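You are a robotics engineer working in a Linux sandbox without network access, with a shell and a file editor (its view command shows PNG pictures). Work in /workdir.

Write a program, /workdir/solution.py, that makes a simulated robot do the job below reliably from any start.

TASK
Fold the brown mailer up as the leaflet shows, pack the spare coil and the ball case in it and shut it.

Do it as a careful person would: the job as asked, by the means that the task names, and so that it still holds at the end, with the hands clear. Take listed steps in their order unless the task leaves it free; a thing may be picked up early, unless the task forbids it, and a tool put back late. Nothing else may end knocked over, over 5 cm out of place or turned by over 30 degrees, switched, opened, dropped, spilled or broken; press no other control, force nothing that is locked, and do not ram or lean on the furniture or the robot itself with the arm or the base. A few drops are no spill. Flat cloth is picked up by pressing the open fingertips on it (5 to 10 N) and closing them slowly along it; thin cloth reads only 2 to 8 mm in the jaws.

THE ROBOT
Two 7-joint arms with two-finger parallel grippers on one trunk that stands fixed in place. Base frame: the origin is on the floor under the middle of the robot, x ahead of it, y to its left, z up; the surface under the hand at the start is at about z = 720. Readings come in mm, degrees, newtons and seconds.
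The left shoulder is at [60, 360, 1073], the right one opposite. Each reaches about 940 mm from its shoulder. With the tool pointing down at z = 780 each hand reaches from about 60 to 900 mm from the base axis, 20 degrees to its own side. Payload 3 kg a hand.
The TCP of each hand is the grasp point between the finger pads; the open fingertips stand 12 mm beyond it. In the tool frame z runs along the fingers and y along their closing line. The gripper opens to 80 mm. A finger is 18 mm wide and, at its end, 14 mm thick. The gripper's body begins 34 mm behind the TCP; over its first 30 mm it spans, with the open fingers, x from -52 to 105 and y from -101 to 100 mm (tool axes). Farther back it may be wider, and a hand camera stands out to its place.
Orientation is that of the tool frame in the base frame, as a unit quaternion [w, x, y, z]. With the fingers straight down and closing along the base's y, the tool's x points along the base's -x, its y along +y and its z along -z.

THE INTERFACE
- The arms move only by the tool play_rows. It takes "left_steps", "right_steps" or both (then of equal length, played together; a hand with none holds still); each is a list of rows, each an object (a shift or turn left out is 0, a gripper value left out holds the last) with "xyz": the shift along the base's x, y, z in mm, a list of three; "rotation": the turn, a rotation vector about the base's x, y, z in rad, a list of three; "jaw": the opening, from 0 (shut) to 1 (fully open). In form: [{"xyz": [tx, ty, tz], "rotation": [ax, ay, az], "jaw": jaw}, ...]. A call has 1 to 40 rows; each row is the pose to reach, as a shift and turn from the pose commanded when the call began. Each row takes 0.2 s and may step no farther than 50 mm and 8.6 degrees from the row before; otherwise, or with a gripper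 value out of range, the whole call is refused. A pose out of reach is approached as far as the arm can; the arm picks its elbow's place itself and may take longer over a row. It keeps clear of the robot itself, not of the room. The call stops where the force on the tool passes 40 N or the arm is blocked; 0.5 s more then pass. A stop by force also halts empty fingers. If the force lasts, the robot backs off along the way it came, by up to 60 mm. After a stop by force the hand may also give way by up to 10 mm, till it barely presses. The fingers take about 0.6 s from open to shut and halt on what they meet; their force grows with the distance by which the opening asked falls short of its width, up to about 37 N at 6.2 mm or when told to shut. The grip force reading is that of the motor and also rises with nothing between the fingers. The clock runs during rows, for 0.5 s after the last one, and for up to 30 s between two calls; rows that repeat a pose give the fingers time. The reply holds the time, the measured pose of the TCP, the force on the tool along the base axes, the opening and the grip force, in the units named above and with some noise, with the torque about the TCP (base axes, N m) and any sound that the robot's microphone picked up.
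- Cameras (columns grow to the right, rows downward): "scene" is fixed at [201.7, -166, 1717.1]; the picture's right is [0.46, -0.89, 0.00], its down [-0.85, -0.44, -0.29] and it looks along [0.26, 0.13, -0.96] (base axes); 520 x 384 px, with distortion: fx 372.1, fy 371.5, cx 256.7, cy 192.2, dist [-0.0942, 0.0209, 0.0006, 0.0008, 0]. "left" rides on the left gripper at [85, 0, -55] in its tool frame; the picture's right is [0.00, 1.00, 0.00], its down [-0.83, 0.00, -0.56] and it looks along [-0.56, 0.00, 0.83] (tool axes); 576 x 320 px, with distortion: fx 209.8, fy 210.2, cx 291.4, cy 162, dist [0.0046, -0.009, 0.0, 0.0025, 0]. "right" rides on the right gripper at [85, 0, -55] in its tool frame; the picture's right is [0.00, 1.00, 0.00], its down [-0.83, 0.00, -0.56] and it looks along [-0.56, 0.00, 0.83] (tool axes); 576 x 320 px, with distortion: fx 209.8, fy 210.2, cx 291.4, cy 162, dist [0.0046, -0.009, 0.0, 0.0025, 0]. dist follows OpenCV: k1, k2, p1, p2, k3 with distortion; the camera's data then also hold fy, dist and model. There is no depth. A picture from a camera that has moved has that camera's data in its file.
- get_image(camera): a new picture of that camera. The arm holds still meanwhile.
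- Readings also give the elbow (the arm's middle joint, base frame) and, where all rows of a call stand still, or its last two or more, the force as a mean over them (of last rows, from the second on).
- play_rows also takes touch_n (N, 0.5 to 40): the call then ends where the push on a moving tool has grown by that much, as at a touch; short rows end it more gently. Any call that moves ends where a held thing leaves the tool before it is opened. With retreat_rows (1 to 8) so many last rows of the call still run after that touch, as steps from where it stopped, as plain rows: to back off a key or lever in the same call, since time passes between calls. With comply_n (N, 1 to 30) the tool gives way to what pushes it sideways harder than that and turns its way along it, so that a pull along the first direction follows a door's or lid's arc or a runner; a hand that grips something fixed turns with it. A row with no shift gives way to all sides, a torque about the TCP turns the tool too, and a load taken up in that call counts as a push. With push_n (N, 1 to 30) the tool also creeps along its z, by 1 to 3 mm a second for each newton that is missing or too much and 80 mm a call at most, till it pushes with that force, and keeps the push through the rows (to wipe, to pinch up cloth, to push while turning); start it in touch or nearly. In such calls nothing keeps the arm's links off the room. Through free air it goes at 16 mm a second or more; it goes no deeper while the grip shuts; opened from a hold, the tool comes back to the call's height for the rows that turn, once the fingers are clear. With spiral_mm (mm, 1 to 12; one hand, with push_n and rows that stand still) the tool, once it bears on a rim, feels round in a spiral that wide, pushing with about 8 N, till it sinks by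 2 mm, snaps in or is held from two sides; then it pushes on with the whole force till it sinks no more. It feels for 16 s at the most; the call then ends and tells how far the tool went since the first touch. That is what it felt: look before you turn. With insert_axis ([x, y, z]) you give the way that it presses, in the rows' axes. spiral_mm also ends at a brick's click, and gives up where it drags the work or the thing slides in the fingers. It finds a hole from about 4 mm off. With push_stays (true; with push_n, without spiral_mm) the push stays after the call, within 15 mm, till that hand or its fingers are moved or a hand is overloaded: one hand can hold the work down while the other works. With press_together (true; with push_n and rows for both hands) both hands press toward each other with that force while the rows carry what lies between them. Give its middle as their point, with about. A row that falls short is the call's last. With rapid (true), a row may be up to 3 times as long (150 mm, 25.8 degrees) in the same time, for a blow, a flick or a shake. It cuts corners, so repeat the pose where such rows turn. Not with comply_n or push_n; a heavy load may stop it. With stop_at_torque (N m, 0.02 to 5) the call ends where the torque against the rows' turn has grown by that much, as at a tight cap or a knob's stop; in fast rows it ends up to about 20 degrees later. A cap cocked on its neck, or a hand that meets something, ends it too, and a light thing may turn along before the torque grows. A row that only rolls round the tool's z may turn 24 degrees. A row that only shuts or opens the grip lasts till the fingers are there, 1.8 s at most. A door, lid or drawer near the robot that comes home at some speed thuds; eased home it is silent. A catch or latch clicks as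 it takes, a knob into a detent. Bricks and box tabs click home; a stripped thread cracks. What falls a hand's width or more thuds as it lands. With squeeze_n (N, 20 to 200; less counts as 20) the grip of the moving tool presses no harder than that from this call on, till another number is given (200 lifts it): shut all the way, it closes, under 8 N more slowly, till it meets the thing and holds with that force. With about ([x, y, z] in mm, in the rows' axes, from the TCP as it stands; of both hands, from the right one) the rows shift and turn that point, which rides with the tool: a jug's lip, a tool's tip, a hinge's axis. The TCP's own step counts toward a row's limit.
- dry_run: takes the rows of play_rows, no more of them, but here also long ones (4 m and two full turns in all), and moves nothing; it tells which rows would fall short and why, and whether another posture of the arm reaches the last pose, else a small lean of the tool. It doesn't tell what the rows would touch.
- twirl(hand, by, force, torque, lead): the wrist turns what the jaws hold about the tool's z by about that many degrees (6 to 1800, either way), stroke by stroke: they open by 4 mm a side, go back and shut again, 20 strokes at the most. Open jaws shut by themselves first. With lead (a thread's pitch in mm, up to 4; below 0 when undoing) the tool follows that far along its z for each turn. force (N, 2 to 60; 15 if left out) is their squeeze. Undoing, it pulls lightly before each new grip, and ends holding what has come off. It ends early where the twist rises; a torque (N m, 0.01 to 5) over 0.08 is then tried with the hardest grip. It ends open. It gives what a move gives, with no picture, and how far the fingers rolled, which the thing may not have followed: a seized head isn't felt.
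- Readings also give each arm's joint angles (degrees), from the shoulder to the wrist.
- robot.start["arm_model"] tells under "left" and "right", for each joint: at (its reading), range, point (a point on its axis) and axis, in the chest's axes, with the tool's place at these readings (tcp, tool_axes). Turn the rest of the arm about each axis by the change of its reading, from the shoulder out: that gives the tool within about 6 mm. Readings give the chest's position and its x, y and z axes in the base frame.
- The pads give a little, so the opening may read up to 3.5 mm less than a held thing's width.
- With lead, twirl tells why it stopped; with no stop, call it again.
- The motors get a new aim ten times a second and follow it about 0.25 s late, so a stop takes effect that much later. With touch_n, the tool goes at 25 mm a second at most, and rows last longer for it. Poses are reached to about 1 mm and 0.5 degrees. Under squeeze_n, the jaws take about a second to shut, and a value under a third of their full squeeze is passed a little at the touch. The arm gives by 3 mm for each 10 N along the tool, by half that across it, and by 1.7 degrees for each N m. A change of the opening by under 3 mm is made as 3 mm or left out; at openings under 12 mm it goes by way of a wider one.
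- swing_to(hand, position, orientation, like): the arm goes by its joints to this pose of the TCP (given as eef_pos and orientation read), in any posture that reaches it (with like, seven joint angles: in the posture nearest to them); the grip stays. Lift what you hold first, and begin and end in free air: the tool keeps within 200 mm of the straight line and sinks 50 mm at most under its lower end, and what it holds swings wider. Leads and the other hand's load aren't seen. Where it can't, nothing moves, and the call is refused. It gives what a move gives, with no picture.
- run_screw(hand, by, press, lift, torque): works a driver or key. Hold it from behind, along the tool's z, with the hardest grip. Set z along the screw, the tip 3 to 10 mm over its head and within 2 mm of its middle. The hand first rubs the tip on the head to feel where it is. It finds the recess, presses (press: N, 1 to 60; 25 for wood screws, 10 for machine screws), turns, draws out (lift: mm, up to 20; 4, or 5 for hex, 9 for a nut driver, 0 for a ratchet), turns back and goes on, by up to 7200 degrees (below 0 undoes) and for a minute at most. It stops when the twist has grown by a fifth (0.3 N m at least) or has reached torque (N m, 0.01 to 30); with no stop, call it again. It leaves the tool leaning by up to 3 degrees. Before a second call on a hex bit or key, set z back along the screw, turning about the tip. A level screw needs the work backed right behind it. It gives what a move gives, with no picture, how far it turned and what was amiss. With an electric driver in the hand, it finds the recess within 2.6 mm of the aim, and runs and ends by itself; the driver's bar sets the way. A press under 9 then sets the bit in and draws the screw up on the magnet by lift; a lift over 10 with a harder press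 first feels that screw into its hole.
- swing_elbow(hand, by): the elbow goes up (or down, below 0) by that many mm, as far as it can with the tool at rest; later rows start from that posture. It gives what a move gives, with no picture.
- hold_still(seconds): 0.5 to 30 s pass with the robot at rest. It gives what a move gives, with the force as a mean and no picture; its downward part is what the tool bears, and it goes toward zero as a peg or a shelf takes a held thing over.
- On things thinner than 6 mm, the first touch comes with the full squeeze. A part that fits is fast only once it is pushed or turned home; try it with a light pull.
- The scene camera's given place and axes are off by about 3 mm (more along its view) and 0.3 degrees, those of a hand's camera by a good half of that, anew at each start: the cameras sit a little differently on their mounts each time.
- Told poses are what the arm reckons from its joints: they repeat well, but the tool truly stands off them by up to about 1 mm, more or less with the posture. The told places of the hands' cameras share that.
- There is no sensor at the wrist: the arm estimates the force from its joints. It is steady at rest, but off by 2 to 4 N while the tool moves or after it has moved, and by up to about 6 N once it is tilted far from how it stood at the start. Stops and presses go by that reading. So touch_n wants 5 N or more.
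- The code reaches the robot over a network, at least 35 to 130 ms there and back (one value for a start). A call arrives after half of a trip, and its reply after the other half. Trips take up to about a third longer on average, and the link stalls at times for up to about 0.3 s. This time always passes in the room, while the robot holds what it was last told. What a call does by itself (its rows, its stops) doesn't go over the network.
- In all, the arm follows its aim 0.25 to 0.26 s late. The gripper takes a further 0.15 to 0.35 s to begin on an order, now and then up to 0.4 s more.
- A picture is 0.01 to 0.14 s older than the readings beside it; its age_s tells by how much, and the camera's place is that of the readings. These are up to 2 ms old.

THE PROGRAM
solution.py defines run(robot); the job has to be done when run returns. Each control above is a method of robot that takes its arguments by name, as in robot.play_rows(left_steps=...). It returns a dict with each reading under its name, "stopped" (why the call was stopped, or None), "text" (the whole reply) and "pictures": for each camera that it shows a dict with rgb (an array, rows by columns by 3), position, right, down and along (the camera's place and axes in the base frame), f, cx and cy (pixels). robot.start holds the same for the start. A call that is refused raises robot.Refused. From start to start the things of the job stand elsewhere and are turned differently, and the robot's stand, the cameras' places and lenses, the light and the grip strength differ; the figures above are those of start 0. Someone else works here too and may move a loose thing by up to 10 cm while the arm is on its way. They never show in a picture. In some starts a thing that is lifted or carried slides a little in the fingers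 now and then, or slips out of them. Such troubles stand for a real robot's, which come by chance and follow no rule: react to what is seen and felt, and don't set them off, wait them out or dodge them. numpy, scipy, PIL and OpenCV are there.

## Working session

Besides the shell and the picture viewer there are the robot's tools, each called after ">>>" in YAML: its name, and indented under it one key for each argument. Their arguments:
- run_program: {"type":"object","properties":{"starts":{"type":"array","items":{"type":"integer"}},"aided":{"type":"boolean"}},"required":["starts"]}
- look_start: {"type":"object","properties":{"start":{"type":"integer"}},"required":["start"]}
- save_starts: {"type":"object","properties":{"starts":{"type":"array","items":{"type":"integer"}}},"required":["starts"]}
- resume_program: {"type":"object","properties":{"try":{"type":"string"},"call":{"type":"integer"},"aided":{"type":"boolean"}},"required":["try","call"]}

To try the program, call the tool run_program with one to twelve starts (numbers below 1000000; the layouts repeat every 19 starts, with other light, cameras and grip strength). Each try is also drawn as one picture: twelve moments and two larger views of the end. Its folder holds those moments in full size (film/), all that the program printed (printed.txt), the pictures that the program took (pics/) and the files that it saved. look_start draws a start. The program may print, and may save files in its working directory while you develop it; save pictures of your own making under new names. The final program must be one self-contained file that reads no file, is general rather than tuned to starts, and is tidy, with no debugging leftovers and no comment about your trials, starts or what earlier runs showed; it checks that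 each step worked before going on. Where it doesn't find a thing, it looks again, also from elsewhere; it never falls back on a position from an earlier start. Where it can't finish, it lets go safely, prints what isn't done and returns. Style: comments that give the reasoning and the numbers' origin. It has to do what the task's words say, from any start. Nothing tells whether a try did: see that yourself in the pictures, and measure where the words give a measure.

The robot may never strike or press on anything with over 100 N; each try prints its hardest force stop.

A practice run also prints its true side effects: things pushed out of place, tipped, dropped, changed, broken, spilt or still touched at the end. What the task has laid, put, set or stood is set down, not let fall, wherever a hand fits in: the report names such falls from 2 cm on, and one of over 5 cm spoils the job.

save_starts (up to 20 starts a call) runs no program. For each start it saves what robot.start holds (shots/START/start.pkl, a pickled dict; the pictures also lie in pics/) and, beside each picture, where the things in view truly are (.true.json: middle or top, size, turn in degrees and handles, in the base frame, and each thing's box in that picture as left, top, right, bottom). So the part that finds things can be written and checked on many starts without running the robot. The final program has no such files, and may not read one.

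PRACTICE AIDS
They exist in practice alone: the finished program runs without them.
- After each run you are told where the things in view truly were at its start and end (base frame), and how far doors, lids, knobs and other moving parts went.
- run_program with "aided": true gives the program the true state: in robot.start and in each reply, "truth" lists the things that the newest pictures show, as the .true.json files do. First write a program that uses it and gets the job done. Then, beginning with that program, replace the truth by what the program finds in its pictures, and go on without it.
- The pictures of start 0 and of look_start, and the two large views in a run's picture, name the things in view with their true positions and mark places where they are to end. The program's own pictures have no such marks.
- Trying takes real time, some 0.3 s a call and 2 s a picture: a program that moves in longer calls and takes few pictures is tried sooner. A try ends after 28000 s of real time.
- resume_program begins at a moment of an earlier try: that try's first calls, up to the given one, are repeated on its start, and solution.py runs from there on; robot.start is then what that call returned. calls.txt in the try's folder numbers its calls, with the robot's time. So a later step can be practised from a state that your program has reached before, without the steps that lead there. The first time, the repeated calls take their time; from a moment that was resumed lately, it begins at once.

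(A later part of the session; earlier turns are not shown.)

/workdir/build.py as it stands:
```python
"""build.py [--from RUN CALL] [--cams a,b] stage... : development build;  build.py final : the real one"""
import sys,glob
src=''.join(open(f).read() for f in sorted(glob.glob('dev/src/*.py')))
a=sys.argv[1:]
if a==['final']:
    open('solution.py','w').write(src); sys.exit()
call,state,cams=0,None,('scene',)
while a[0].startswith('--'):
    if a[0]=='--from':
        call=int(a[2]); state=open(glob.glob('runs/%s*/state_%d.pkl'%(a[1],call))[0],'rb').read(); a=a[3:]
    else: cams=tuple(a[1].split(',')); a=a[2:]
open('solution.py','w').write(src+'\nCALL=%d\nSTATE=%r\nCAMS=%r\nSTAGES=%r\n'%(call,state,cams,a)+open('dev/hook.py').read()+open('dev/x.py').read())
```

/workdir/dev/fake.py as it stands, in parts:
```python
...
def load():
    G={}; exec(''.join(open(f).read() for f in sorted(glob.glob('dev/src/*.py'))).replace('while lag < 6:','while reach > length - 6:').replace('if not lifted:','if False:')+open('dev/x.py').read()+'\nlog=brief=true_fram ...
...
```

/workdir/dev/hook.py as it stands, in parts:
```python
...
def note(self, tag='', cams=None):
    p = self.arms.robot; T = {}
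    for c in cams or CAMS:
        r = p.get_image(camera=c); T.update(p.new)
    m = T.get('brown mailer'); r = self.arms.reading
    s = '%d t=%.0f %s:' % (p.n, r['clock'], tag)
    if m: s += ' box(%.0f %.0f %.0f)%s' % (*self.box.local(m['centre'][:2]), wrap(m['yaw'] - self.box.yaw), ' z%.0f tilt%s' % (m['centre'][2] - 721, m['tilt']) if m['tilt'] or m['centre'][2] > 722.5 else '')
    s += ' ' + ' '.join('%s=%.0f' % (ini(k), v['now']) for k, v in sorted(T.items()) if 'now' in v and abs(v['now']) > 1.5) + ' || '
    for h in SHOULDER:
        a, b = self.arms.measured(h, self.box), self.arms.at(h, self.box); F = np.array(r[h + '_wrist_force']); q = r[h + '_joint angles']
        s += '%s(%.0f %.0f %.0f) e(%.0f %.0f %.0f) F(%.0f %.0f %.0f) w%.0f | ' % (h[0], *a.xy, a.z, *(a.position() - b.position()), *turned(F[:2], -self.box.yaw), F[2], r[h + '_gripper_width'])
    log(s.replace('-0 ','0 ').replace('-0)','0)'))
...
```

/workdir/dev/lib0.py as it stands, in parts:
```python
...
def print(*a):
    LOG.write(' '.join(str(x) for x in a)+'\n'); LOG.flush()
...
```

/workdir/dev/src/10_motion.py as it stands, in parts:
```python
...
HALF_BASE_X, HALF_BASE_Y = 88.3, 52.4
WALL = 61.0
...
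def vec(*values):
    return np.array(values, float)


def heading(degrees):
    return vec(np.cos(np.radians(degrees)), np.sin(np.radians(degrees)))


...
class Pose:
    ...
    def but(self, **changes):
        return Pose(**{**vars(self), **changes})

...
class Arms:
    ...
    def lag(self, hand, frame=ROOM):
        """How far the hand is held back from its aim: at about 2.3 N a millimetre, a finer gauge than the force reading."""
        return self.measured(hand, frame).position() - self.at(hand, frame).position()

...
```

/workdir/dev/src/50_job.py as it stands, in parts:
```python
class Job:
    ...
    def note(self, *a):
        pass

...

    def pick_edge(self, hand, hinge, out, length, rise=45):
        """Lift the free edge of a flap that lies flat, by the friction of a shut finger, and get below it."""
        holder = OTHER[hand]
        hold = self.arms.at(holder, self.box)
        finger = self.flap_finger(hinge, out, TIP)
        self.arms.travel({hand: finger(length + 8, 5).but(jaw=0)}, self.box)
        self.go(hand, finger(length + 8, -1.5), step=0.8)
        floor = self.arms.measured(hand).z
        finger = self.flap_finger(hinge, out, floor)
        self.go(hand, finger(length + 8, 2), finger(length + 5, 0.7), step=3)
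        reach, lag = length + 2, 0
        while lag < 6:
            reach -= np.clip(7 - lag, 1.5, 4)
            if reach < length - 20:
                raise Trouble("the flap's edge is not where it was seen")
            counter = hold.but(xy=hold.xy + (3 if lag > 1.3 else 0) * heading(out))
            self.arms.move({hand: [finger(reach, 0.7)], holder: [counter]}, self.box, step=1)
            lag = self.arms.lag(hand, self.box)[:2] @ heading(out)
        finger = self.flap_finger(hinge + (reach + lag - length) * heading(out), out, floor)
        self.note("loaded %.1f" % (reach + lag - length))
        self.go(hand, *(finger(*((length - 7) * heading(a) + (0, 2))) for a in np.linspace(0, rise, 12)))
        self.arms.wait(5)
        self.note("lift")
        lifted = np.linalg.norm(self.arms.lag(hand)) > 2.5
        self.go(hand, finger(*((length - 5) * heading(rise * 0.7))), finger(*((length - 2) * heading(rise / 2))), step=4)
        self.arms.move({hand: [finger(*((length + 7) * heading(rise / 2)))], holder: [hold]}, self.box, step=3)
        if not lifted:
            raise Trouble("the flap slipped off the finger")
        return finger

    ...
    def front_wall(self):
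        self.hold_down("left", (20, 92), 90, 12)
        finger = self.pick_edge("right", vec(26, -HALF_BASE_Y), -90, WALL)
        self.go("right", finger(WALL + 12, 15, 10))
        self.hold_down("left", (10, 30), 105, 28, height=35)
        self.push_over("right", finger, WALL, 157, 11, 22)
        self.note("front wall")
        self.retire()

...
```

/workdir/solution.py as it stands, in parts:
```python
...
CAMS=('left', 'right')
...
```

```bash
cd /workdir && cat dev/fake.py && cat dev/model.py && cat dev/x.py && cat last.sh mont.py && ls runs | tail -20 && cat dev/top.py
```

```text
"""offline stand-in: kinematics only. usage: python3 dev/fake.py X Y YAW stage..."""
import pickle,sys,glob,numpy as np
sys.path.insert(0,'dev'); from kin import Arm; import model
from scipy.spatial.transform import Rotation as Rot
st=pickle.load(open('shots/7/start.pkl','rb')); ARM={h:Arm(st,h) for h in('left','right')}
RAD={'fore':51,'hub':51,'plate':48,'l6':51,'l7':51,'palm':36,'cam':30,'fing':14}
def segs(h,q):
    t,R,P,A=ARM[h].fk(q); z=R[:,2]
    M=np.array([A[4],-A[5]]).T; s=np.linalg.lstsq(M,P[5]-P[4],rcond=None)[0]; W=P[4]+A[4]*s[0]
    top=t+z*((W-t)@z); f=A[4]*np.sign(A[4]@(W-P[3])); a=A[5]*(1 if h=='right' else -1)
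    return {'fore':(W-384*f,W-200*f),'hub':(W,W+85*a),'plate':(W+75*a,W-200*f+20*a),'l6':(W,top),'l7':(top-z*30,t-z*125),'palm':(t-z*65-R[:,1]*70,t-z*65+R[:,1]*70),'cam':(t-z*65-R[:,0]*25,t-z*65+R[:,0]*82),'fing':(t,t-z*40)},P[3]
U=np.linspace(0,1,14)[:,None]
def cloud(h,q):
    S,E=segs(h,q); return np.vstack([a+(b-a)*U for a,b in S.values()]),np.repeat([RAD[k] for k in S],14),[k for k in S for _ in range(14)],E
class Fake:
    C=None
    class Refused(Exception): pass
    def __init__(s):
        s.q={h:np.array(st[h+'_joint angles']) for h in ARM}; s.cmd={h:ARM[h].fk(s.q[h])[:2] for h in ARM}; s.n=0; s.t=0; s.w={h:80 for h in ARM}; s.start=s.reply(); s.reset()
    def reset(s): s.worst=(999,); s.lim=(999,); s.elb=0; s.far=0; s.err=0; s.low={}
    def reply(s):
        r={'stopped':None,'text':'','clock':s.t}
        for h in ARM:
            p,R=s.cmd[h]; r[h+'_eef_pos']=[p[0],p[1],max(p[2],732.3)]; r[h+'_orientation']=np.roll(Rot.from_matrix(R).as_quat(),1); r[h+'_gripper_width']=max(s.w[h],2.8); r[h+'_wrist_force']=[0,0,15]; r[h+'_joint angles']=s.q[h]
        return r
    def hold_still(s,seconds): s.t+=seconds; return s.reply()
    def play_rows(s,**k):
        s.n+=1; base=dict(s.cmd); hs=[h for h in ARM if h+'_steps' in k]; N=len(k[hs[0]+'_steps']); s.t+=N*.2+.6
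        for i in range(N):
            for h in hs:
                r=k[h+'_steps'][i]; p=base[h][0]+r['xyz']; R=Rot.from_rotvec(r['rotation']).as_matrix()@base[h][1]
                s.cmd[h]=(p,R); s.q[h]=ARM[h].follow(s.q[h],p,R); s.w[h]=r.get('jaw',s.w[h]/80)*80
                s.err=max(s.err,np.linalg.norm(ARM[h].fk(s.q[h])[0]-p))
                m=np.minimum(s.q[h]-ARM[h].lim[:,0],ARM[h].lim[:,1]-s.q[h]); s.lim=min(s.lim,(round(m.min()),h[0],'q%d'%(m.argmin()+1),s.n))
                if s.C:
                    Y=Rot.from_euler('z',-s.job.box.yaw,degrees=True).as_matrix()
                    for k_,v in model.gaps(Y@(p-[*s.job.box.xy,720]),Y@R,s.w[h],s.C).items():
                        k_=h[0]+':'+k_[0]+'/'+k_[1]; s.low[k_]=min(s.low.get(k_,(999,)),(round(v),s.n,i+1))
            (a,ra,na,_),(b,rb,nb,E)=cloud('left',s.q['left']),cloud('right',s.q['right'])
            D=np.linalg.norm(a[:,None]-b[None],axis=2)-ra[:,None]-rb[None]; u,v=np.unravel_index(D.argmin(),D.shape)
            s.worst=min(s.worst,(round(D.min()),na[u],nb[v],s.n,i+1)); s.elb=min(s.elb,round(E[1]))
            for c,r_,n_ in((a,ra,na),(b,rb,nb)):
                s.far=max(s.far,round((c[:,0]+r_)[c[:,2]-r_<990].max(initial=0)))
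        return s.reply()
def load():
    G={}; exec(''.join(open(f).read() for f in sorted(glob.glob('dev/src/*.py'))).replace('while lag < 6:','while reach > length - 6:').replace('if not lifted:','if False:')+open('dev/x.py').read()+'\nlog=brief=true_frame=lambda *a:0',G); return G
def check(x,y,yaw,stages,G=None):
    G=G or load(); f=Fake(); job=G['Job'](f); f.job=job; G['DRY']=True; job.box=G['Frame']((x,y),yaw); job.retire(); out=[]
    for s in stages:
        if s[0]=='@':
            a={k:float(v) for k,v in (x.split('=') for x in s[1:].split() if '=' in x)}; skip=[x[1:] for x in s[1:].split() if x[0]=='-']
            f.C={n:P for n,P in model.cloud(a).items() if P[:,2].max()>4 and n not in skip}; continue
        f.reset(); t=f.t; exec(s,G,{'job':job}); out.append('%-28s gap%s lim%s elbowY%d far%+d err%.0f t%.0f'%(s[:28],f.worst,f.lim,f.elb,f.far-x,f.err,f.t-t)+''.join('\n     %s %s'%(k,v) for k,v in sorted(f.low.items(),key=lambda t:t[1])[:7] if v[0]<5))
    return out
if __name__=='__main__':
    G=load()
    for x in sys.argv[1].split(','):
        print('base x',x); print('\n'.join(check(float(x),float(sys.argv[2]),float(sys.argv[3]),sys.argv[4:],G)))
import numpy as np
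from scipy.spatial.transform import Rotation as Rot
def hinge(T,p,axis,deg):
    R=Rot.from_rotvec(np.array(axis,float)*deg,degrees=True).as_matrix(); M=np.eye(4); M[:3,:3]=R; p=np.array([*p,1.4]); M[:3,3]=p-R@p; return T@M
def panels(a):
    g=lambda k:a.get(k,0); I=np.eye(4); P={}
    def add(n,T,pts): P[n]=(T,np.array(pts,float))
    def rect(x0,x1,y0,y1): return [(x0,y0),(x1,y0),(x1,y1),(x0,y1)]
    add('base',I,rect(-88.3,88.3,-52.4,52.4))
    F=hinge(I,(0,-52.4),(-1,0,0),g('fw')); add('fw',F,rect(-85,85,-113.4,-52.4))
    B=hinge(I,(0,52.4),(1,0,0),g('bw')); add('bw',B,rect(-85,85,52.4,113.4))
    L=hinge(B,(0,113.4),(1,0,0),g('l')); add('l',L,rect(-77,77,113.4,215))
    add('tf',hinge(L,(0,215),(1,0,0),g('tf')),[(-73,215),(73,215),(73,250),(55,269),(-55,269),(-73,250)])
    for s,c in ((-1,'l'),(1,'r')):
        ax=(0,-s,0)
        for t,T,n in ((-1,F,'fe'),(1,B,'be')):
            add(c+n,hinge(T,(s*85,0),ax,g(c+n)),[(s*x,t*y) for x,y in ((85,55),(131.5,55),(131.5,95),(113,110),(85,110))])
        add(c+'lw',hinge(L,(s*77,0),ax,g(c+'lw')),[(s*(77+x),113.4+y) for x,y in ((0,3),(15,6),(23,10),(38,25),(48,42),(53,60),(53,77),(0,97))])
        O=hinge(I,(s*88.3,0),ax,g(c+'ow')); add(c+'ow',O,rect(s*88.3,s*149.4,-52.4,52.4))
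        W=hinge(O,(s*149.4,0),ax,g(c+'wt')); add(c+'wt',W,rect(s*149.4,s*156,-52.4,52.4))
        add(c+'iw',hinge(W,(s*156,0),ax,g(c+'iw')),rect(s*156,s*214,-48.5,48.5))
    return P
def cloud(a,step=4):
    import cv2
    out={}
    for n,(T,p) in panels(a).items():
        lo,hi=p.min(0),p.max(0); G=np.stack(np.meshgrid(np.arange(lo[0],hi[0],step),np.arange(lo[1],hi[1],step)),-1).reshape(-1,2)
        G=[q for q in G if cv2.pointPolygonTest(p.astype('f4'),tuple(map(float,q)),False)>=0]
        for u,v in zip(p,np.roll(p,1,0)): G+=list(np.linspace(u,v,int(np.linalg.norm(u-v)/2)+2))
        G=np.array(G); out[n]=(np.c_[G,np.full(len(G),1.4),np.ones(len(G))]@T.T)[:,:3]
    return out
def boxes(w):
    h=w/2
    return {'palm':((-22,22),(-100,100),(-50,-34)),'body':((-31,31),(-101,101),(-100,-50)),'dark':((-54,-20),(-15,15),(-87,-42)),'cam':((20,109),(-22,22),(-86,-48)),
            'wrist':((-50,50),(-50,50),(-200,-100)),'f1':((-9,9),(h,h+14),(-5,12)),'f2':((-9,9),(-h-14,-h),(-5,12)),'u1':((-10,10),(h+4,h+26),(-34,-5)),'u2':((-10,10),(-h-26,-h-4),(-34,-5))}
def gaps(p,R,w,C):
    """p,R: tool in mailer frame (z from table)"""
    out={}
    for b,B in boxes(w).items():
        B=np.array(B,float); c,e=B.mean(1),(B[:,1]-B[:,0])/2
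        corners=np.array(np.meshgrid(*B)).reshape(3,-1).T@R.T+p
        if b[0] not in 'f': out[b,'table']=corners[:,2].min()-2.8
        for n,P in C.items():
            d=np.abs((P-p)@R-c)-e; out[b,n]=(np.linalg.norm(np.maximum(d,0),axis=1)+np.minimum(d.max(1),0)).min()-1.4
    return out
def fw(job,xy,away,lean,x=26,pl=20):
    job.hold_down("left", xy, away, lean)
    job.raise_flap("right", vec(x, -HALF_BASE_Y), -90, WALL, 157, 11, pl)
    job.retire()
cd /workdir; d=$(ls -d runs/* | tail -1); echo $d; cat $d/log.txt 2>/dev/null || cat $(find $d -name log.txt)
import sys,glob
from PIL import Image, ImageDraw
def mont(fs,out,cols=3,scale=1,rot=True):
    w,h=int(576*scale),int(384*scale) if any('scene' in f for f in fs) else int(320*scale)
    W=Image.new('RGB',(w*cols,h*((len(fs)+cols-1)//cols)))
    for i,f in enumerate(fs):
        im=Image.open(f).convert('RGB')
        if rot and 'scene' not in f and 'film' not in f: im=im.rotate(180)
        if scale!=1: im=im.resize((int(im.width*scale),int(im.height*scale)),Image.BICUBIC)
        ImageDraw.Draw(im).text((3,3),f.split('/')[-1],fill=(255,255,0))
        W.paste(im,(w*(i%cols),h*(i//cols)))
    W.save(out)
if __name__=='__main__':
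    d=sorted(glob.glob('runs/*'))[-1] if sys.argv[1]=='last' else glob.glob('runs/%s*'%sys.argv[1])[0]
    fs=[f for f in sorted(glob.glob(d+'/pics/*.png')) if '/000_' not in f]
    a,b=(int(sys.argv[2]),int(sys.argv[3])) if len(sys.argv)>3 else (0,len(fs))
    cols=int(sys.argv[4]) if len(sys.argv)>4 else 3
    sc=float(sys.argv[5]) if len(sys.argv)>5 else 1
    print(d,len(fs)); mont(fs[a:b],sys.argv[6] if len(sys.argv)>6 else 'm1.png',cols,sc)
030_start7
031_start7
032_start7
033_start7
034_start7
035_start7
036_start7
037_start7
038_start7
039_start7
040_start7
041_start7
042_start7
043_start7
044_start7
045_start7
046_start7
047_start7
048_start7
049_start7
import pickle, numpy as np, cv2, sys
def project(c,P):
    d=P-c['position']; z=d@c['along']; x=(d@c['right'])/z; y=(d@c['down'])/z
    k1,k2,p1,p2,k3=c['dist']; r2=x*x+y*y; g=1+k1*r2+k2*r2*r2+k3*r2**3
    u=c['f']*(x*g+2*p1*x*y+p2*(r2+2*x*x))+c['cx']; v=c['fy']*(y*g+p1*(r2+2*y*y)+2*p2*x*y)+c['cy']
    bad=(z<=0)|(r2>3.2)
    return np.where(bad,-9,u),np.where(bad,-9,v)
if __name__=='__main__':
    xs=np.arange(1250,50,-4.); ys=np.arange(900,-800,-4.)
    X,Y=np.meshgrid(xs,ys,indexing='ij'); P=np.stack([X,Y,X*0+720],-1)
    ims=[]
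    for i in range(19):
        d=pickle.load(open(f'shots/{i}/start.pkl','rb')); c=d['scene'] if 'scene' in d else d['pictures']['scene']
        u,v=project(c,P); im=cv2.remap(c['rgb'],u.astype('f4'),v.astype('f4'),cv2.INTER_LINEAR)
        for x in range(200,1250,200): cv2.line(im,(0,int((1250-x)/4)),(len(ys),int((1250-x)/4)),(255,255,0),1); cv2.putText(im,str(x),(0,int((1250-x)/4)),0,.4,(255,0,0))
        for y in range(-600,900,300): cv2.line(im,(int((900-y)/4),0),(int((900-y)/4),len(xs)),(255,255,0),1); cv2.putText(im,str(y),(int((900-y)/4),10),0,.4,(255,0,0))
        cv2.putText(im,str(i),(5,30),0,.8,(0,255,255),2); ims.append(im)
        print(i,c['position'],d['left_eef_pos'],d['right_eef_pos'],d['right_elbow'],d['chest position'])
    ims.append(ims[0]*0)
    cv2.imwrite('a.png',np.vstack([np.hstack(ims[r*4:r*4+4]) for r in range(5)])[...,::-1])
```

View /workdir/start0/pics/000_scene.png

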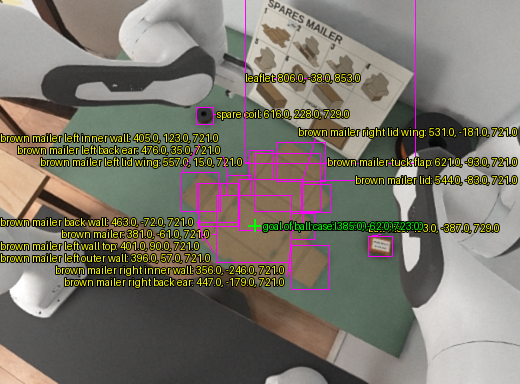

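```bash
cd /workdir && python3 - <<'E'
s=open('dev/src/50_job.py').read()
s=s.replace("def pick_edge(self, hand, hinge, out, length, rise=45):","def pick_edge(self, hand, hinge, out, length, rise=45, load=6.0, deeper=0.0):")
s=s.replace("""        while lag < 6:
            reach -= np.clip(7 - lag, 1.5, 4)""","""        while lag < load:
            reach -= np.clip(load + 1 - lag, 1.5, 4)""")
s=s.replace("""            counter = hold.but(xy=hold.xy + (3 if lag > 1.3 else 0) * heading(out))""","""            counter = hold.but(xy=hold.xy + 3 * heading(out), z=hold.z - deeper) if lag > 1.3 else hold""")
s=s.replace("""            lag = self.arms.lag(hand, self.box)[:2] @ heading(out)
""","""            lag = self.arms.lag(hand, self.box)[:2] @ heading(out)
            self.note("step %.1f %.1f" % (reach, lag), ())
""")
s=s.replace("""vec(26, -HALF_BASE_Y), -90, WALL)""","""vec(26, -HALF_BASE_Y), -90, WALL, load=4.3, deeper=3.5)""")
open('dev/src/50_job.py','w').write(s)
s=open('dev/hook.py').read()
s=s.replace("for c in cams or CAMS:","for c in CAMS if cams is None else cams:")
open('dev/hook.py','w').write(s)
s=open('dev/fake.py').read()
s=s.replace("'while lag < 6:'","'while lag < load:'")
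open('dev/fake.py','w').write(s)
E
L='true_frame(job,("left",))'; R='true_frame(job,("right",))'
python3 build.py --from 036 34 "$L" 'job.front_wall()' "$L"
```

```text
(no output)
```

>>> resume_program:
  try: "036_start7"
  call: 34
  aided: true

```text
start 7: the program ran to its end; ended at 130 s after 26 calls; force stops 0; side effects: none; picture: runs/050_start7/film.png
truly, at the start (base frame, mm): brown mailer middle [521.0, 25.0, 721.0], turned -95.0 degrees; spare coil middle [614.0, 223.0, 729.0], turned -171.0 degrees; brown mailer inside top [525.0, 25.0, 723.0], turned -95.0 degrees; ball case middle [662.0, -241.0, 729.0], turned -132.0 degrees; brown mailer left wall top middle [535.0, 177.0, 721.0], turned to 0.0 degrees (shut 90.0, open 0.0); brown mailer left inner wall middle [538.0, 210.0, 721.0], turned to 0.0 degrees (shut 90.0, open 0.0); brown mailer left outer wall middle [532.0, 144.0, 721.0], turned to -0.0 degrees (shut 90.0, open 0.0); brown mailer left back ear middle [612.0, 125.0, 721.0], turned to 0.0 degrees (shut 90.0, open 0.0); brown mailer left front ear middle [450.0, 140.0, 721.0], turned to -0.0 degrees (shut 90.0, open 0.0); brown mailer left lid wing middle [694.0, 109.0, 721.0], turned to 0.0 degrees (shut 90.0, open 0.0); brown mailer right inner wall middle [504.0, -160.0, 721.0], turned to 0.0 degrees (shut 90.0, open 0.0); brown mailer right wall top middle [507.0, -127.0, 721.0], turned to 0.0 degrees (shut 90.0, open 0.0); brown mailer back wall middle [604.0, 18.0, 721.0], turned to -0.0 degrees (shut 90.0, open 0.0); brown mailer right outer wall middle [510.0, -93.0, 721.0], turned to -0.0 degrees (shut 90.0, open 0.0); brown mailer front wall middle [439.0, 33.0, 721.0], turned to 0.0 degrees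 (shut 90.0, open 0.0); brown mailer right back ear middle [592.0, -90.0, 721.0], turned to 0.0 degrees (shut 90.0, open 0.0)
truly, at the end (base frame, mm): brown mailer middle [529.0, 24.0, 722.0], turned -95.0 degrees; spare coil middle [614.0, 223.0, 729.0], turned -171.0 degrees; brown mailer inside top [533.0, 24.0, 723.0], turned -95.0 degrees; ball case middle [662.0, -241.0, 729.0], turned -132.0 degrees; brown mailer right inner wall middle [512.0, -158.0, 736.0], turned to 28.6 degrees (shut 90.0, open 0.0); brown mailer left inner wall middle [545.0, 206.0, 736.0], turned to 28.7 degrees (shut 90.0, open 0.0); brown mailer right wall top middle [515.0, -128.0, 722.0], turned to -0.0 degrees (shut 90.0, open 0.0); brown mailer left wall top middle [542.0, 176.0, 722.0], turned to 0.1 degrees (shut 90.0, open 0.0); brown mailer right front ear middle [458.0, -77.0, 750.0], turned to -19.8 degrees (shut 90.0, open 0.0); brown mailer left front ear middle [478.0, 136.0, 750.0], turned to -19.8 degrees (shut 90.0, open 0.0); brown mailer right outer wall middle [518.0, -94.0, 722.0], turned to 0.1 degrees (shut 90.0, open 0.0); brown mailer left outer wall middle [539.0, 143.0, 722.0], turned to 0.1 degrees (shut 90.0, open 0.0); brown mailer right back ear middle [600.0, -91.0, 722.0], turned to 0.2 degrees (shut 90.0, open 0.0); brown mailer left back ear middle [620.0, 124.0, 722.0], turned to 0.1 degrees (shut 90.0, open 0.0); brown mailer front wall middle [476.0, 29.0, 752.0], turned to 89.0 degrees (shut 90.0, open 0.0); brown mailer right lid wing middle [684.0, -90.0, 722.0], turned to 0.2 degrees (shut 90.0, open 0.0)
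truly, parts that move: brown mailer left wall top turns from 90 (shut) to 0 (open) degrees: 0 at the start, 0 to 0.1 on the way, 0.1 at the end; brown mailer left inner wall turns from 90 (shut) to 0 (open) degrees: 0 at the start, 0 to 28.8 on the way, 28.7 at the end; brown mailer left outer wall turns from 90 (shut) to 0 (open) degrees: -0 at the start, -0 to 0.3 on the way, 0.1 at the end; brown mailer left back ear turns from 90 (shut) to 0 (open) degrees: 0 at the start, 0 to 0.1 on the way, 0.1 at the end; brown mailer left front ear turns from 90 (shut) to 0 (open) degrees: -0 at the start, -40 to -0 on the way, -19.8 at the end; brown mailer left lid wing turns from 90 (shut) to 0 (open) degrees: 0 at the start, 0 to 0.2 on the way, 0.2 at the end; brown mailer right inner wall turns from 90 (shut) to 0 (open) degrees: 0 at the start, 0 to 28.6 on the way, 28.6 at the end; brown mailer right wall top turns from 90 (shut) to 0 (open) degrees: 0 at the start, 0 to 0 on the way, -0 at the end
```

```bash
cd /workdir && ./last.sh
```

```text
runs/050_start7
== call 35 after true_frame(job,("left",))
41 t=81 step 59.0 0.5:  || l(21 96 17) e(1 1 10) F(-1 -4 19) w50 | r(27 -121 13) e(1 -1 0) F(-1 -3 0) w0 | 
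42 t=82 step 55.0 2.3:  || l(21 98 17) e(1 3 10) F(0 1 17) w50 | r(27 -119 13) e(1 -2 0) F(-1 -9 3) w0 | 
43 t=84 step 52.0 5.0:  || l(21 98 17) e(1 6 13) F(-1 6 20) w50 | r(26 -118 13) e(0 -5 0) F(1 -16 4) w0 | 
44 t=84 loaded -4.0: box(2 4 0)  || l(21 98 17) e(1 6 13) F(-1 6 20) w50 | r(26 -118 13) e(0 -5 0) F(1 -16 4) w0 | 
47 t=93 lift: box(1 7 0) fw=44 || l(21 100 17) e(1 9 14) F(1 12 17) w50 | r(26 -99 55) e(0 -3 2) F(0 -14 8) w0 | 
56 t=121 over: box(1 7 0) fw=150 lfe=-40 rfe=-40 riw=29 || l(9 38 18) e(0 2 10) F(-1 -4 23) w50 | r(26 -20 34) e(0 3 6) F(1 0 13) w0 | 
58 t=124 front wall: box(1 7 0) fw=89 lfe=-20 rfe=-20 || l(9 38 18) e(0 3 10) F(-1 -4 23) w50 | r(27 -97 62) e(1 0 1) F(0 -1 0) w0 | 
== call 59 after job.front_wall()
== call 60 after true_frame(job,("left",))
```

```bash
cd /workdir && python3 - <<'E'
s=open('dev/src/50_job.py').read()
s=s.replace("""            self.note("step %.1f %.1f" % (reach, lag), ())
""","")
open('dev/src/50_job.py','w').write(s)
E
L='true_frame(job,("left",))'; R='true_frame(job,("right",))'
python3 build.py --from 050 60 'job.back_ear(-1)' "$L" 'job.back_ear(1)' "$L" 'job.front_ear(-1)' "$L" 'job.front_ear(1)' "$L" 'job.back_wall()' "$L" 'job.stand_back_wall()' "$L" 'job.raise_side(-1)' 'job.roll_side(-1)' 'job.drop_lid("right")' "$R" 'job.take_lid("left")' "$R" 'job.raise_side(1)' 'job.roll_side(1)' 'job.drop_lid("left")' "$L"
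```

```text
(no output)
```

>>> resume_program:
  try: "050_start7"
  call: 60
  aided: true

```text
start 7: the program ran to its end; ended at 509 s after 172 calls; force stops 0; side effects: none; picture: runs/051_start7/film.png
truly, at the start (base frame, mm): brown mailer middle [521.0, 25.0, 721.0], turned -95.0 degrees; spare coil middle [614.0, 223.0, 729.0], turned -171.0 degrees; brown mailer inside top [525.0, 25.0, 723.0], turned -95.0 degrees; ball case middle [662.0, -241.0, 729.0], turned -132.0 degrees; brown mailer left wall top middle [535.0, 177.0, 721.0], turned to 0.0 degrees (shut 90.0, open 0.0); brown mailer left inner wall middle [538.0, 210.0, 721.0], turned to 0.0 degrees (shut 90.0, open 0.0); brown mailer left outer wall middle [532.0, 144.0, 721.0], turned to -0.0 degrees (shut 90.0, open 0.0); brown mailer left back ear middle [612.0, 125.0, 721.0], turned to 0.0 degrees (shut 90.0, open 0.0); brown mailer left front ear middle [450.0, 140.0, 721.0], turned to -0.0 degrees (shut 90.0, open 0.0); brown mailer left lid wing middle [694.0, 109.0, 721.0], turned to 0.0 degrees (shut 90.0, open 0.0); brown mailer right inner wall middle [504.0, -160.0, 721.0], turned to 0.0 degrees (shut 90.0, open 0.0); brown mailer right wall top middle [507.0, -127.0, 721.0], turned to 0.0 degrees (shut 90.0, open 0.0); brown mailer back wall middle [604.0, 18.0, 721.0], turned to -0.0 degrees (shut 90.0, open 0.0); brown mailer right outer wall middle [510.0, -93.0, 721.0], turned to -0.0 degrees (shut 90.0, open 0.0); brown mailer front wall middle [439.0, 33.0, 721.0], turned to 0.0 degrees (shut 90.0, open 0.0); brown mailer right back ear middle [592.0, -90.0, 721.0], turned to 0.0 degrees (shut 90.0, open 0.0)
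truly, at the end (base frame, mm): brown mailer middle [507.0, 30.0, 721.0], turned -95.0 degrees; spare coil middle [615.0, 222.0, 729.0], turned -171.0 degrees; brown mailer inside top [511.0, 30.0, 723.0], turned -95.0 degrees; ball case middle [662.0, -241.0, 729.0], turned -132.0 degrees; brown mailer right lid wing middle [551.0, -73.0, 834.0], turned to 0.5 degrees (shut 90.0, open 0.0); brown mailer left lid wing middle [569.0, 125.0, 834.0], turned to -1.3 degrees (shut 90.0, open 0.0); brown mailer right wall top middle [500.0, -55.0, 783.0], turned to 85.7 degrees (shut 90.0, open 0.0); brown mailer left wall top middle [514.0, 115.0, 783.0], turned to 82.8 degrees (shut 90.0, open 0.0); brown mailer right outer wall middle [499.0, -58.0, 752.0], turned to 89.5 degrees (shut 90.0, open 0.0); brown mailer left outer wall middle [514.0, 119.0, 752.0], turned to 89.6 degrees (shut 90.0, open 0.0); brown mailer right inner wall middle [500.0, -51.0, 753.0], turned to 93.6 degrees (shut 90.0, open 0.0); brown mailer left inner wall middle [514.0, 112.0, 753.0], turned to 96.5 degrees (shut 90.0, open 0.0); brown mailer left back ear middle [544.0, 113.0, 751.0], turned to 89.5 degrees (shut 90.0, open 0.0); brown mailer tuck flap middle [560.0, 26.0, 911.0], turned to 0.7 degrees (shut 90.0, open 0.0); brown mailer lid middle [560.0, 26.0, 833.0], turned to -0.1 degrees (shut 90.0, open 0.0); brown mailer front wall middle [454.0, 35.0, 752.0], turned to 89.4 degrees (shut 90.0, open 0.0)
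truly, parts that move: brown mailer left wall top turns from 90 (shut) to 0 (open) degrees: 0 at the start, -0.9 to 84.1 on the way, 82.8 at the end; brown mailer left inner wall turns from 90 (shut) to 0 (open) degrees: 0 at the start, 0 to 131.3 on the way, 96.5 at the end; brown mailer left outer wall turns from 90 (shut) to 0 (open) degrees: -0 at the start, -2.2 to 90.5 on the way, 89.6 at the end; brown mailer left back ear turns from 90 (shut) to 0 (open) degrees: 0 at the start, 0 to 138.9 on the way, 89.5 at the end; brown mailer left front ear turns from 90 (shut) to 0 (open) degrees: -0 at the start, -40 to 135.1 on the way, 89.5 at the end; brown mailer left lid wing turns from 90 (shut) to 0 (open) degrees: 0 at the start, -1.5 to 0.2 on the way, -1.3 at the end; brown mailer right inner wall turns from 90 (shut) to 0 (open) degrees: 0 at the start, 0 to 137.3 on the way, 93.6 at the end; brown mailer right wall top turns from 90 (shut) to 0 (open) degrees: 0 at the start, -0.9 to 87 on the way, 85.7 at the end
```

```bash
cd /workdir && ./last.sh
```

```text
runs/051_start7
68 t=145 loaded 0.4: box(0 0 0) fw=89 liw=29 || l(-141 78 14) e(-6 0 0) F(-14 -1 2) w0 | r(46 79 18) e(2 1 10) F(7 -7 23) w50 | 
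71 t=154 lift: box(0 1 0) fw=89 lbe=43 liw=29 || l(-128 79 47) e(-5 1 4) F(-12 -1 10) w0 | r(46 79 18) e(2 1 10) F(7 -6 23) w50 | 
77 t=173 over: box(0 1 0) fw=89 lbe=139 liw=29 || l(-78 78 28) e(-1 0 3) F(-2 -1 5) w0 | r(46 79 17) e(-1 1 10) F(2 -3 22) w50 | 
79 t=175 back ear: box(0 1 0) lbe=82 lfe=-20 liw=29 || l(-127 78 45) e(0 0 1) F(-2 0 0) w0 | r(46 79 17) e(-1 1 10) F(3 -4 22) w50 | 
== call 80 after job.back_ear(-1)
== call 81 after true_frame(job,("left",))
89 t=193 loaded 2.0: box(0 0 0) fw=89 lbe=82 riw=29 || l(-45 79 17) e(-3 1 10) F(-9 -8 22) w50 | r(142 79 13) e(7 1 0) F(13 -1 2) w0 | 
92 t=202 lift: box(0 1 0) fw=89 lbe=82 rbe=45 riw=29 || l(-46 80 17) e(-3 2 10) F(-9 -6 21) w50 | r(129 79 47) e(5 1 4) F(15 -3 12) w0 | 
98 t=221 over: box(1 1 0) fw=89 lbe=82 rbe=145 riw=29 || l(-45 80 17) e(0 2 10) F(-3 -5 20) w50 | r(78 78 24) e(0 0 0) F(1 -1 3) w0 | 
100 t=223 back ear: box(1 1 0) lbe=82 rbe=86 rfe=-20 riw=29 || l(-45 80 17) e(0 2 10) F(-4 -5 20) w50 | r(129 78 44) e(0 0 0) F(-2 1 1) w0 | 
== call 101 after job.back_ear(1)
== call 102 after true_frame(job,("left",))
110 t=253 over: box(-1 0 0) fw=87 lbe=82 lfe=135 liw=29 rbe=86 rfe=-20 riw=28 rwt=2 || l(-59 -29 42) e(-1 0 2) F(0 2 4) w4 | r(143 26 16) e(0 1 9) F(1 -6 25) w50 | 
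114 t=257 front ear: box(-1 0 0) fw=88 lbe=82 lfe=80 liw=29 rbe=86 rfe=-20 riw=28 rwt=2 || l(-89 -17 110) e(0 0 0) F(1 0 -2) w25 | r(143 26 16) e(0 1 9) F(1 -5 23) w50 | 
== call 115 after job.front_ear(-1)
== call 116 after true_frame(job,("left",))
124 t=287 over: box(0 1 0) fw=85 lbe=82 lfe=80 liw=28 lwt=2 rbe=86 rfe=135 riw=28 || l(-143 26 17) e(0 1 9) F(1 -6 24) w50 | r(59 -29 41) e(1 0 1) F(6 0 5) w4 | 
128 t=292 front ear: box(0 1 0) fw=87 lbe=82 lfe=80 liw=28 lwt=2 rbe=86 rfe=80 riw=28 || l(-143 26 17) e(0 1 9) F(1 -6 24) w50 | r(89 -17 110) e(0 -1 0) F(1 0 1) w25 | 
== call 129 after job.front_ear(1)
== call 130 after true_frame(job,("left",))
138 t=313 lid pinched: box(-3 -3 0) bw=56 fw=87 lbe=90 lfe=80 liw=28 l=-2 rbe=86 || l(-87 44 48) e(0 0 1) F(1 1 4) w3 | r(48 159 160) e(0 -1 0) F(0 0 2) w3 | 
143 t=323 let go: box(-2 -22 0) z4 tilt4 bw=39 fw=87 lbe=82 lfe=80 liw=28 l=6 rbe=86 tf=7 || l(-200 -15 130) e(0 0 0) F(2 0 0) w30 | r(48 159 152) e(0 0 0) F(0 1 4) w3 | 
== call 143 after job.back_wall()
== call 144 after true_frame(job,("left",))
147 t=328 held: box(0 0 0) z4 tilt0 bw=44 fw=87 lbe=82 lfe=80 liw=28 low=-2 lwt=4 l=6 rbe=86 tf=6 || l(-140 1 18) e(0 1 10) F(2 -4 29) w50 | r(49 180 151) e(-1 -2 -2) F(-3 -1 1) w3 | 
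154 t=346 alone: box(-2 -1 0) bw=89 fw=87 lbe=82 liw=28 l=8 rbe=86 rfe=80 tf=-6 || l(-240 -15 190) e(0 0 0) F(1 -1 1) w50 | r(49 41 194) e(1 1 5) F(2 0 13) w3 | 
== call 154 after job.stand_back_wall()
== call 155 after true_frame(job,("left",))
162 t=368 raised: box(-1 0 0) bw=86 fw=84 lbe=90 lfe=90 liw=22 low=90 l=12 rbe=86 tf=-7 || l(-75 -15 103) e(-1 0 -1) F(-3 -2 -7) w3 | r(51 42 194) e(1 2 5) F(2 3 12) w3 | 
166 t=374 side: box(-2 -1 0) bw=87 lbe=84 lfe=81 liw=40 low=48 l=10 rbe=86 rfe=80 tf=-6 || l(-191 -15 138) e(0 0 0) F(2 0 -2) w45 | r(49 41 193) e(-1 0 4) F(0 0 13) w3 | 
== call 166 after job.raise_side(-1)
171 t=389 narrow: box(-2 -1 0) bw=88 fw=83 lbe=90 lfe=90 liw=122 low=90 lwt=56 l=10 rbe=86 tf=-6 || l(-85 -15 38) e(0 0 0) F(-3 1 0) w10 | r(49 41 193) e(-1 0 4) F(0 1 14) w3 | 
174 t=396 press: box(-2 -1 0) bw=88 fw=83 lbe=90 lfe=90 liw=118 low=90 lwt=61 l=9 rbe=86 tf=-6 || l(-86 -14 33) e(-1 1 6) F(-5 -2 15) w9 | r(49 41 193) e(-1 0 4) F(0 1 12) w3 | 
177 t=402 press: box(-1 0 0) bw=88 fw=83 lbe=90 lfe=90 liw=110 low=90 lwt=69 l=9 rbe=86 tf=-6 || l(-85 -14 32) e(0 1 10) F(-5 -3 25) w10 | r(49 40 193) e(0 0 4) F(0 1 12) w3 | 
180 t=407 press: box(-1 0 0) bw=89 fw=88 lbe=90 lfe=90 liw=99 low=90 lwt=82 l=8 rbe=86 tf=-6 || l(-85 -13 31) e(0 2 10) F(-4 -4 26) w10 | r(50 40 193) e(0 0 4) F(1 0 12) w3 | 
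186 t=419 rolled: box(-1 -1 0) bw=90 fw=88 lbe=90 liw=96 lwt=83 l=6 rbe=86 rfe=80 tf=-5 || l(-239 -15 190) e(1 0 0) F(2 -2 0) w29 | r(50 41 193) e(0 0 4) F(0 0 11) w3 | 
== call 186 after job.roll_side(-1)
191 t=426 lid free: box(-1 -2 0) lbe=90 lfe=89 liw=96 low=90 lwt=83 rbe=86 rfe=80 riw=28 || l(-239 -14 190) e(1 1 0) F(2 -1 0) w29 | r(240 -15 190) e(0 0 0) F(0 -1 1) w50 | 
== call 191 after job.drop_lid("right")
== call 192 after true_frame(job,("right",))
197 t=434 lid taken: box(0 0 0) z1 tilt1 bw=90 fw=88 lbe=90 lfe=89 liw=96 low=90 lwt=83 riw=28 || l(-48 53 194) e(0 1 5) F(1 -1 11) w3 | r(240 -13 190) e(0 0 0) F(0 0 2) w50 | 
== call 197 after job.take_lid("left")
== call 198 after true_frame(job,("right",))
205 t=457 raised: box(-1 -1 0) z2 tilt1 bw=90 fw=88 lwt=83 rbe=90 rfe=90 riw=22 row=90 || l(-49 54 194) e(-1 1 5) F(0 0 11) w3 | r(75 -15 103) e(0 0 -2) F(2 1 -4) w3 | 
209 t=463 side: box(0 0 0) bw=89 lbe=90 lwt=83 rbe=86 rfe=85 riw=40 row=50 || l(-48 53 193) e(0 1 5) F(3 -1 12) w3 | r(191 -16 137) e(0 -1 0) F(-2 1 1) w45 | 
== call 209 after job.raise_side(1)
214 t=477 narrow: box(0 -1 0) bw=89 fw=88 lwt=83 rbe=90 rfe=90 riw=126 row=90 rwt=49 || l(-47 53 194) e(1 1 5) F(4 -1 10) w3 | r(84 -15 38) e(-1 0 0) F(-2 1 2) w12 | 
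217 t=484 press: box(0 0 0) bw=89 fw=88 lwt=83 rbe=90 rfe=90 riw=109 row=90 rwt=72 || l(-47 53 193) e(1 1 5) F(3 0 10) w3 | r(85 -14 32) e(0 1 5) F(1 -1 13) w9 | 
   ! 218 ['heard: click, click']
220 t=490 press: box(0 0 0) bw=90 fw=89 lwt=83 rbe=90 rfe=90 riw=95 row=90 rwt=86 || l(-47 53 193) e(1 0 5) F(3 0 10) w3 | r(85 -14 30) e(0 1 9) F(3 -4 24) w10 | 
226 t=502 rolled: box(0 0 0) bw=90 fw=89 lbe=90 lfe=90 liw=96 low=90 lwt=83 rwt=86 || l(-48 53 193) e(0 1 5) F(2 0 10) w3 | r(239 -16 190) e(-1 -1 0) F(-1 0 -1) w30 | 
== call 226 after job.roll_side(1)
231 t=509 lid free: box(0 0 0) lbe=90 lfe=90 liw=96 low=90 lwt=83 rbe=90 rfe=89 riw=94 row=90 rwt=86 || l(-240 -15 190) e(0 0 0) F(0 1 0) w50 | r(239 -16 189) e(-1 -1 -1) F(0 -1 0) w30 | 
== call 231 after job.drop_lid("left")
== call 232 after true_frame(job,("left",))
```

View /workdir/runs/051_start7/film.png

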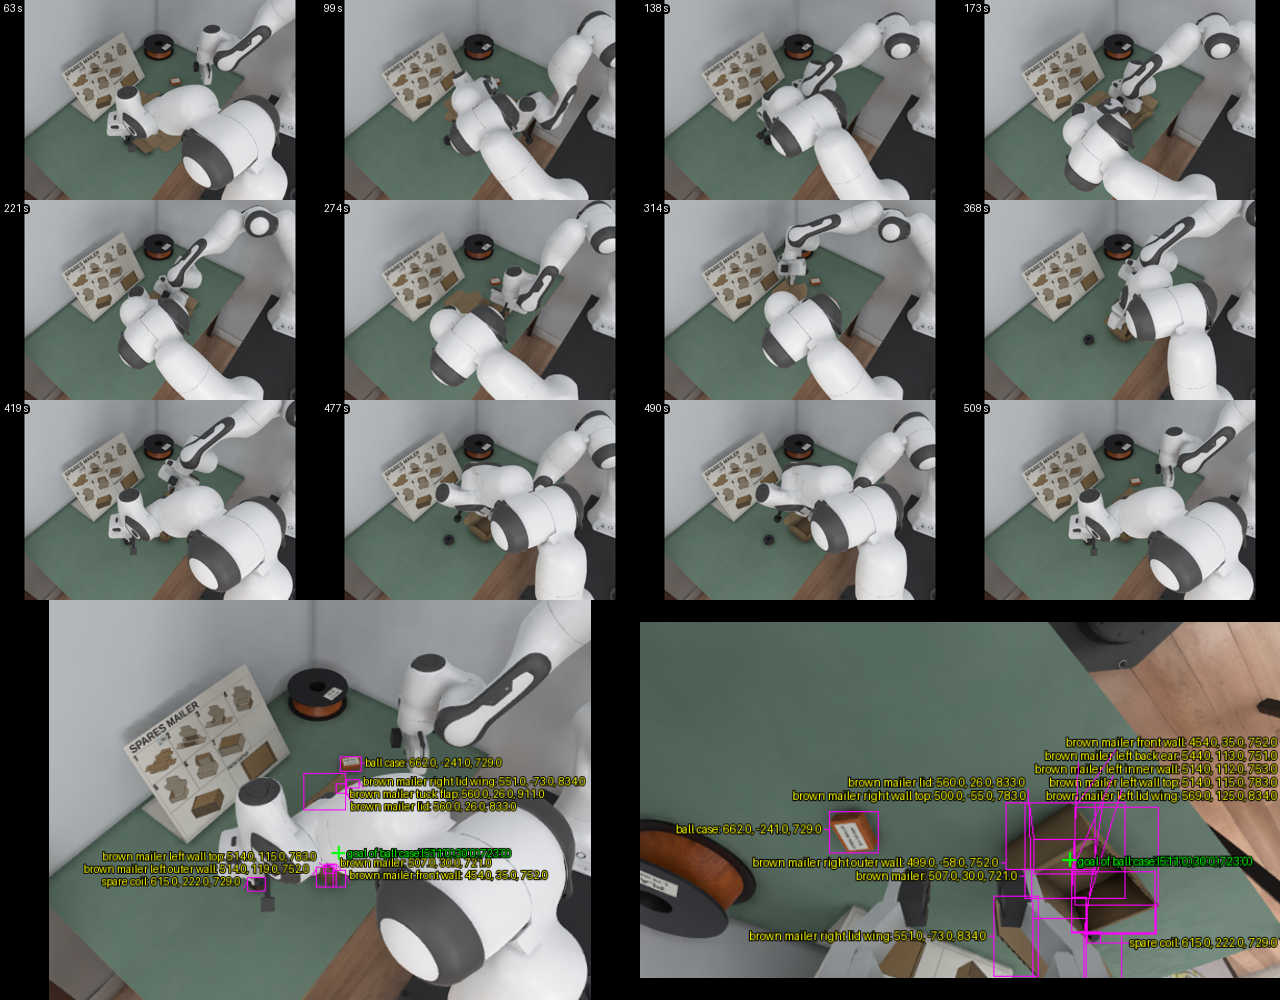

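```bash
cd /workdir && cp -r dev/src dev/src_051 && ls runs/051_start7 runs/051_start7/pics | head -80; cat runs/051_start7/printed.txt | tail -5; python3 - <<'E'
import json
d=json.load(open('shots/7/pics/000_scene.true.json'))
T=d['things'] if isinstance(d,dict) else d
for t in T:
    if 'mailer' not in t['name'] or 'inside' in t['name']: print(t)
E
```

```text
runs/051_start7:
calls.txt
film
film.png
log.txt
pics
printed.txt
rec.pkl
solution.py
state_101.pkl
state_102.pkl
state_115.pkl
state_116.pkl
state_129.pkl
state_130.pkl
state_143.pkl
state_144.pkl
state_154.pkl
state_155.pkl
state_166.pkl
state_186.pkl
state_191.pkl
state_192.pkl
state_197.pkl
state_198.pkl
state_209.pkl
state_226.pkl
state_231.pkl
state_232.pkl
state_80.pkl
state_81.pkl

runs/051_start7/pics:
082_left.json
082_left.png
091_scene.json
091_scene.png
095_scene.json
095_scene.png
103_scene.json
103_scene.png
105_scene.json
105_scene.png
107_left.json
107_left.png
116_scene.json
116_scene.png
119_scene.json
119_scene.png
126_scene.json
126_scene.png
128_scene.json
128_scene.png
130_left.json
130_left.png
140_scene.json
140_scene.png
144_scene.json
144_scene.png
146_left.json
146_left.png
155_scene.json
155_scene.png
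159_scene.json
159_scene.png
161_left.json
161_left.png
170_scene.json
170_scene.png
175_scene.json
175_scene.png
176_left.json
176_left.png
179_scene.json
179_scene.png
187_scene.json
187_scene.png
188_left.json
188_left.png
196_scene.json
{'name': 'spare coil', 'centre': [614.0, 223.0, 729.0], 'size': [50.0, 50.0, 18.0], 'yaw': -171.0, 'tilt': 0, 'foot_top_z': [720.0, 738.0], 'box': [190, 258, 210, 279]}
{'name': 'brown mailer inside', 'top': [525.0, 25.0, 723.0], 'size': [132.0, 78.0], 'yaw': -95.0}
{'name': 'ball case', 'centre': [662.0, -241.0, 729.0], 'size': [56.0, 40.0, 18.0], 'yaw': -132.0, 'tilt': 0, 'foot_top_z': [720.0, 738.0]}
```

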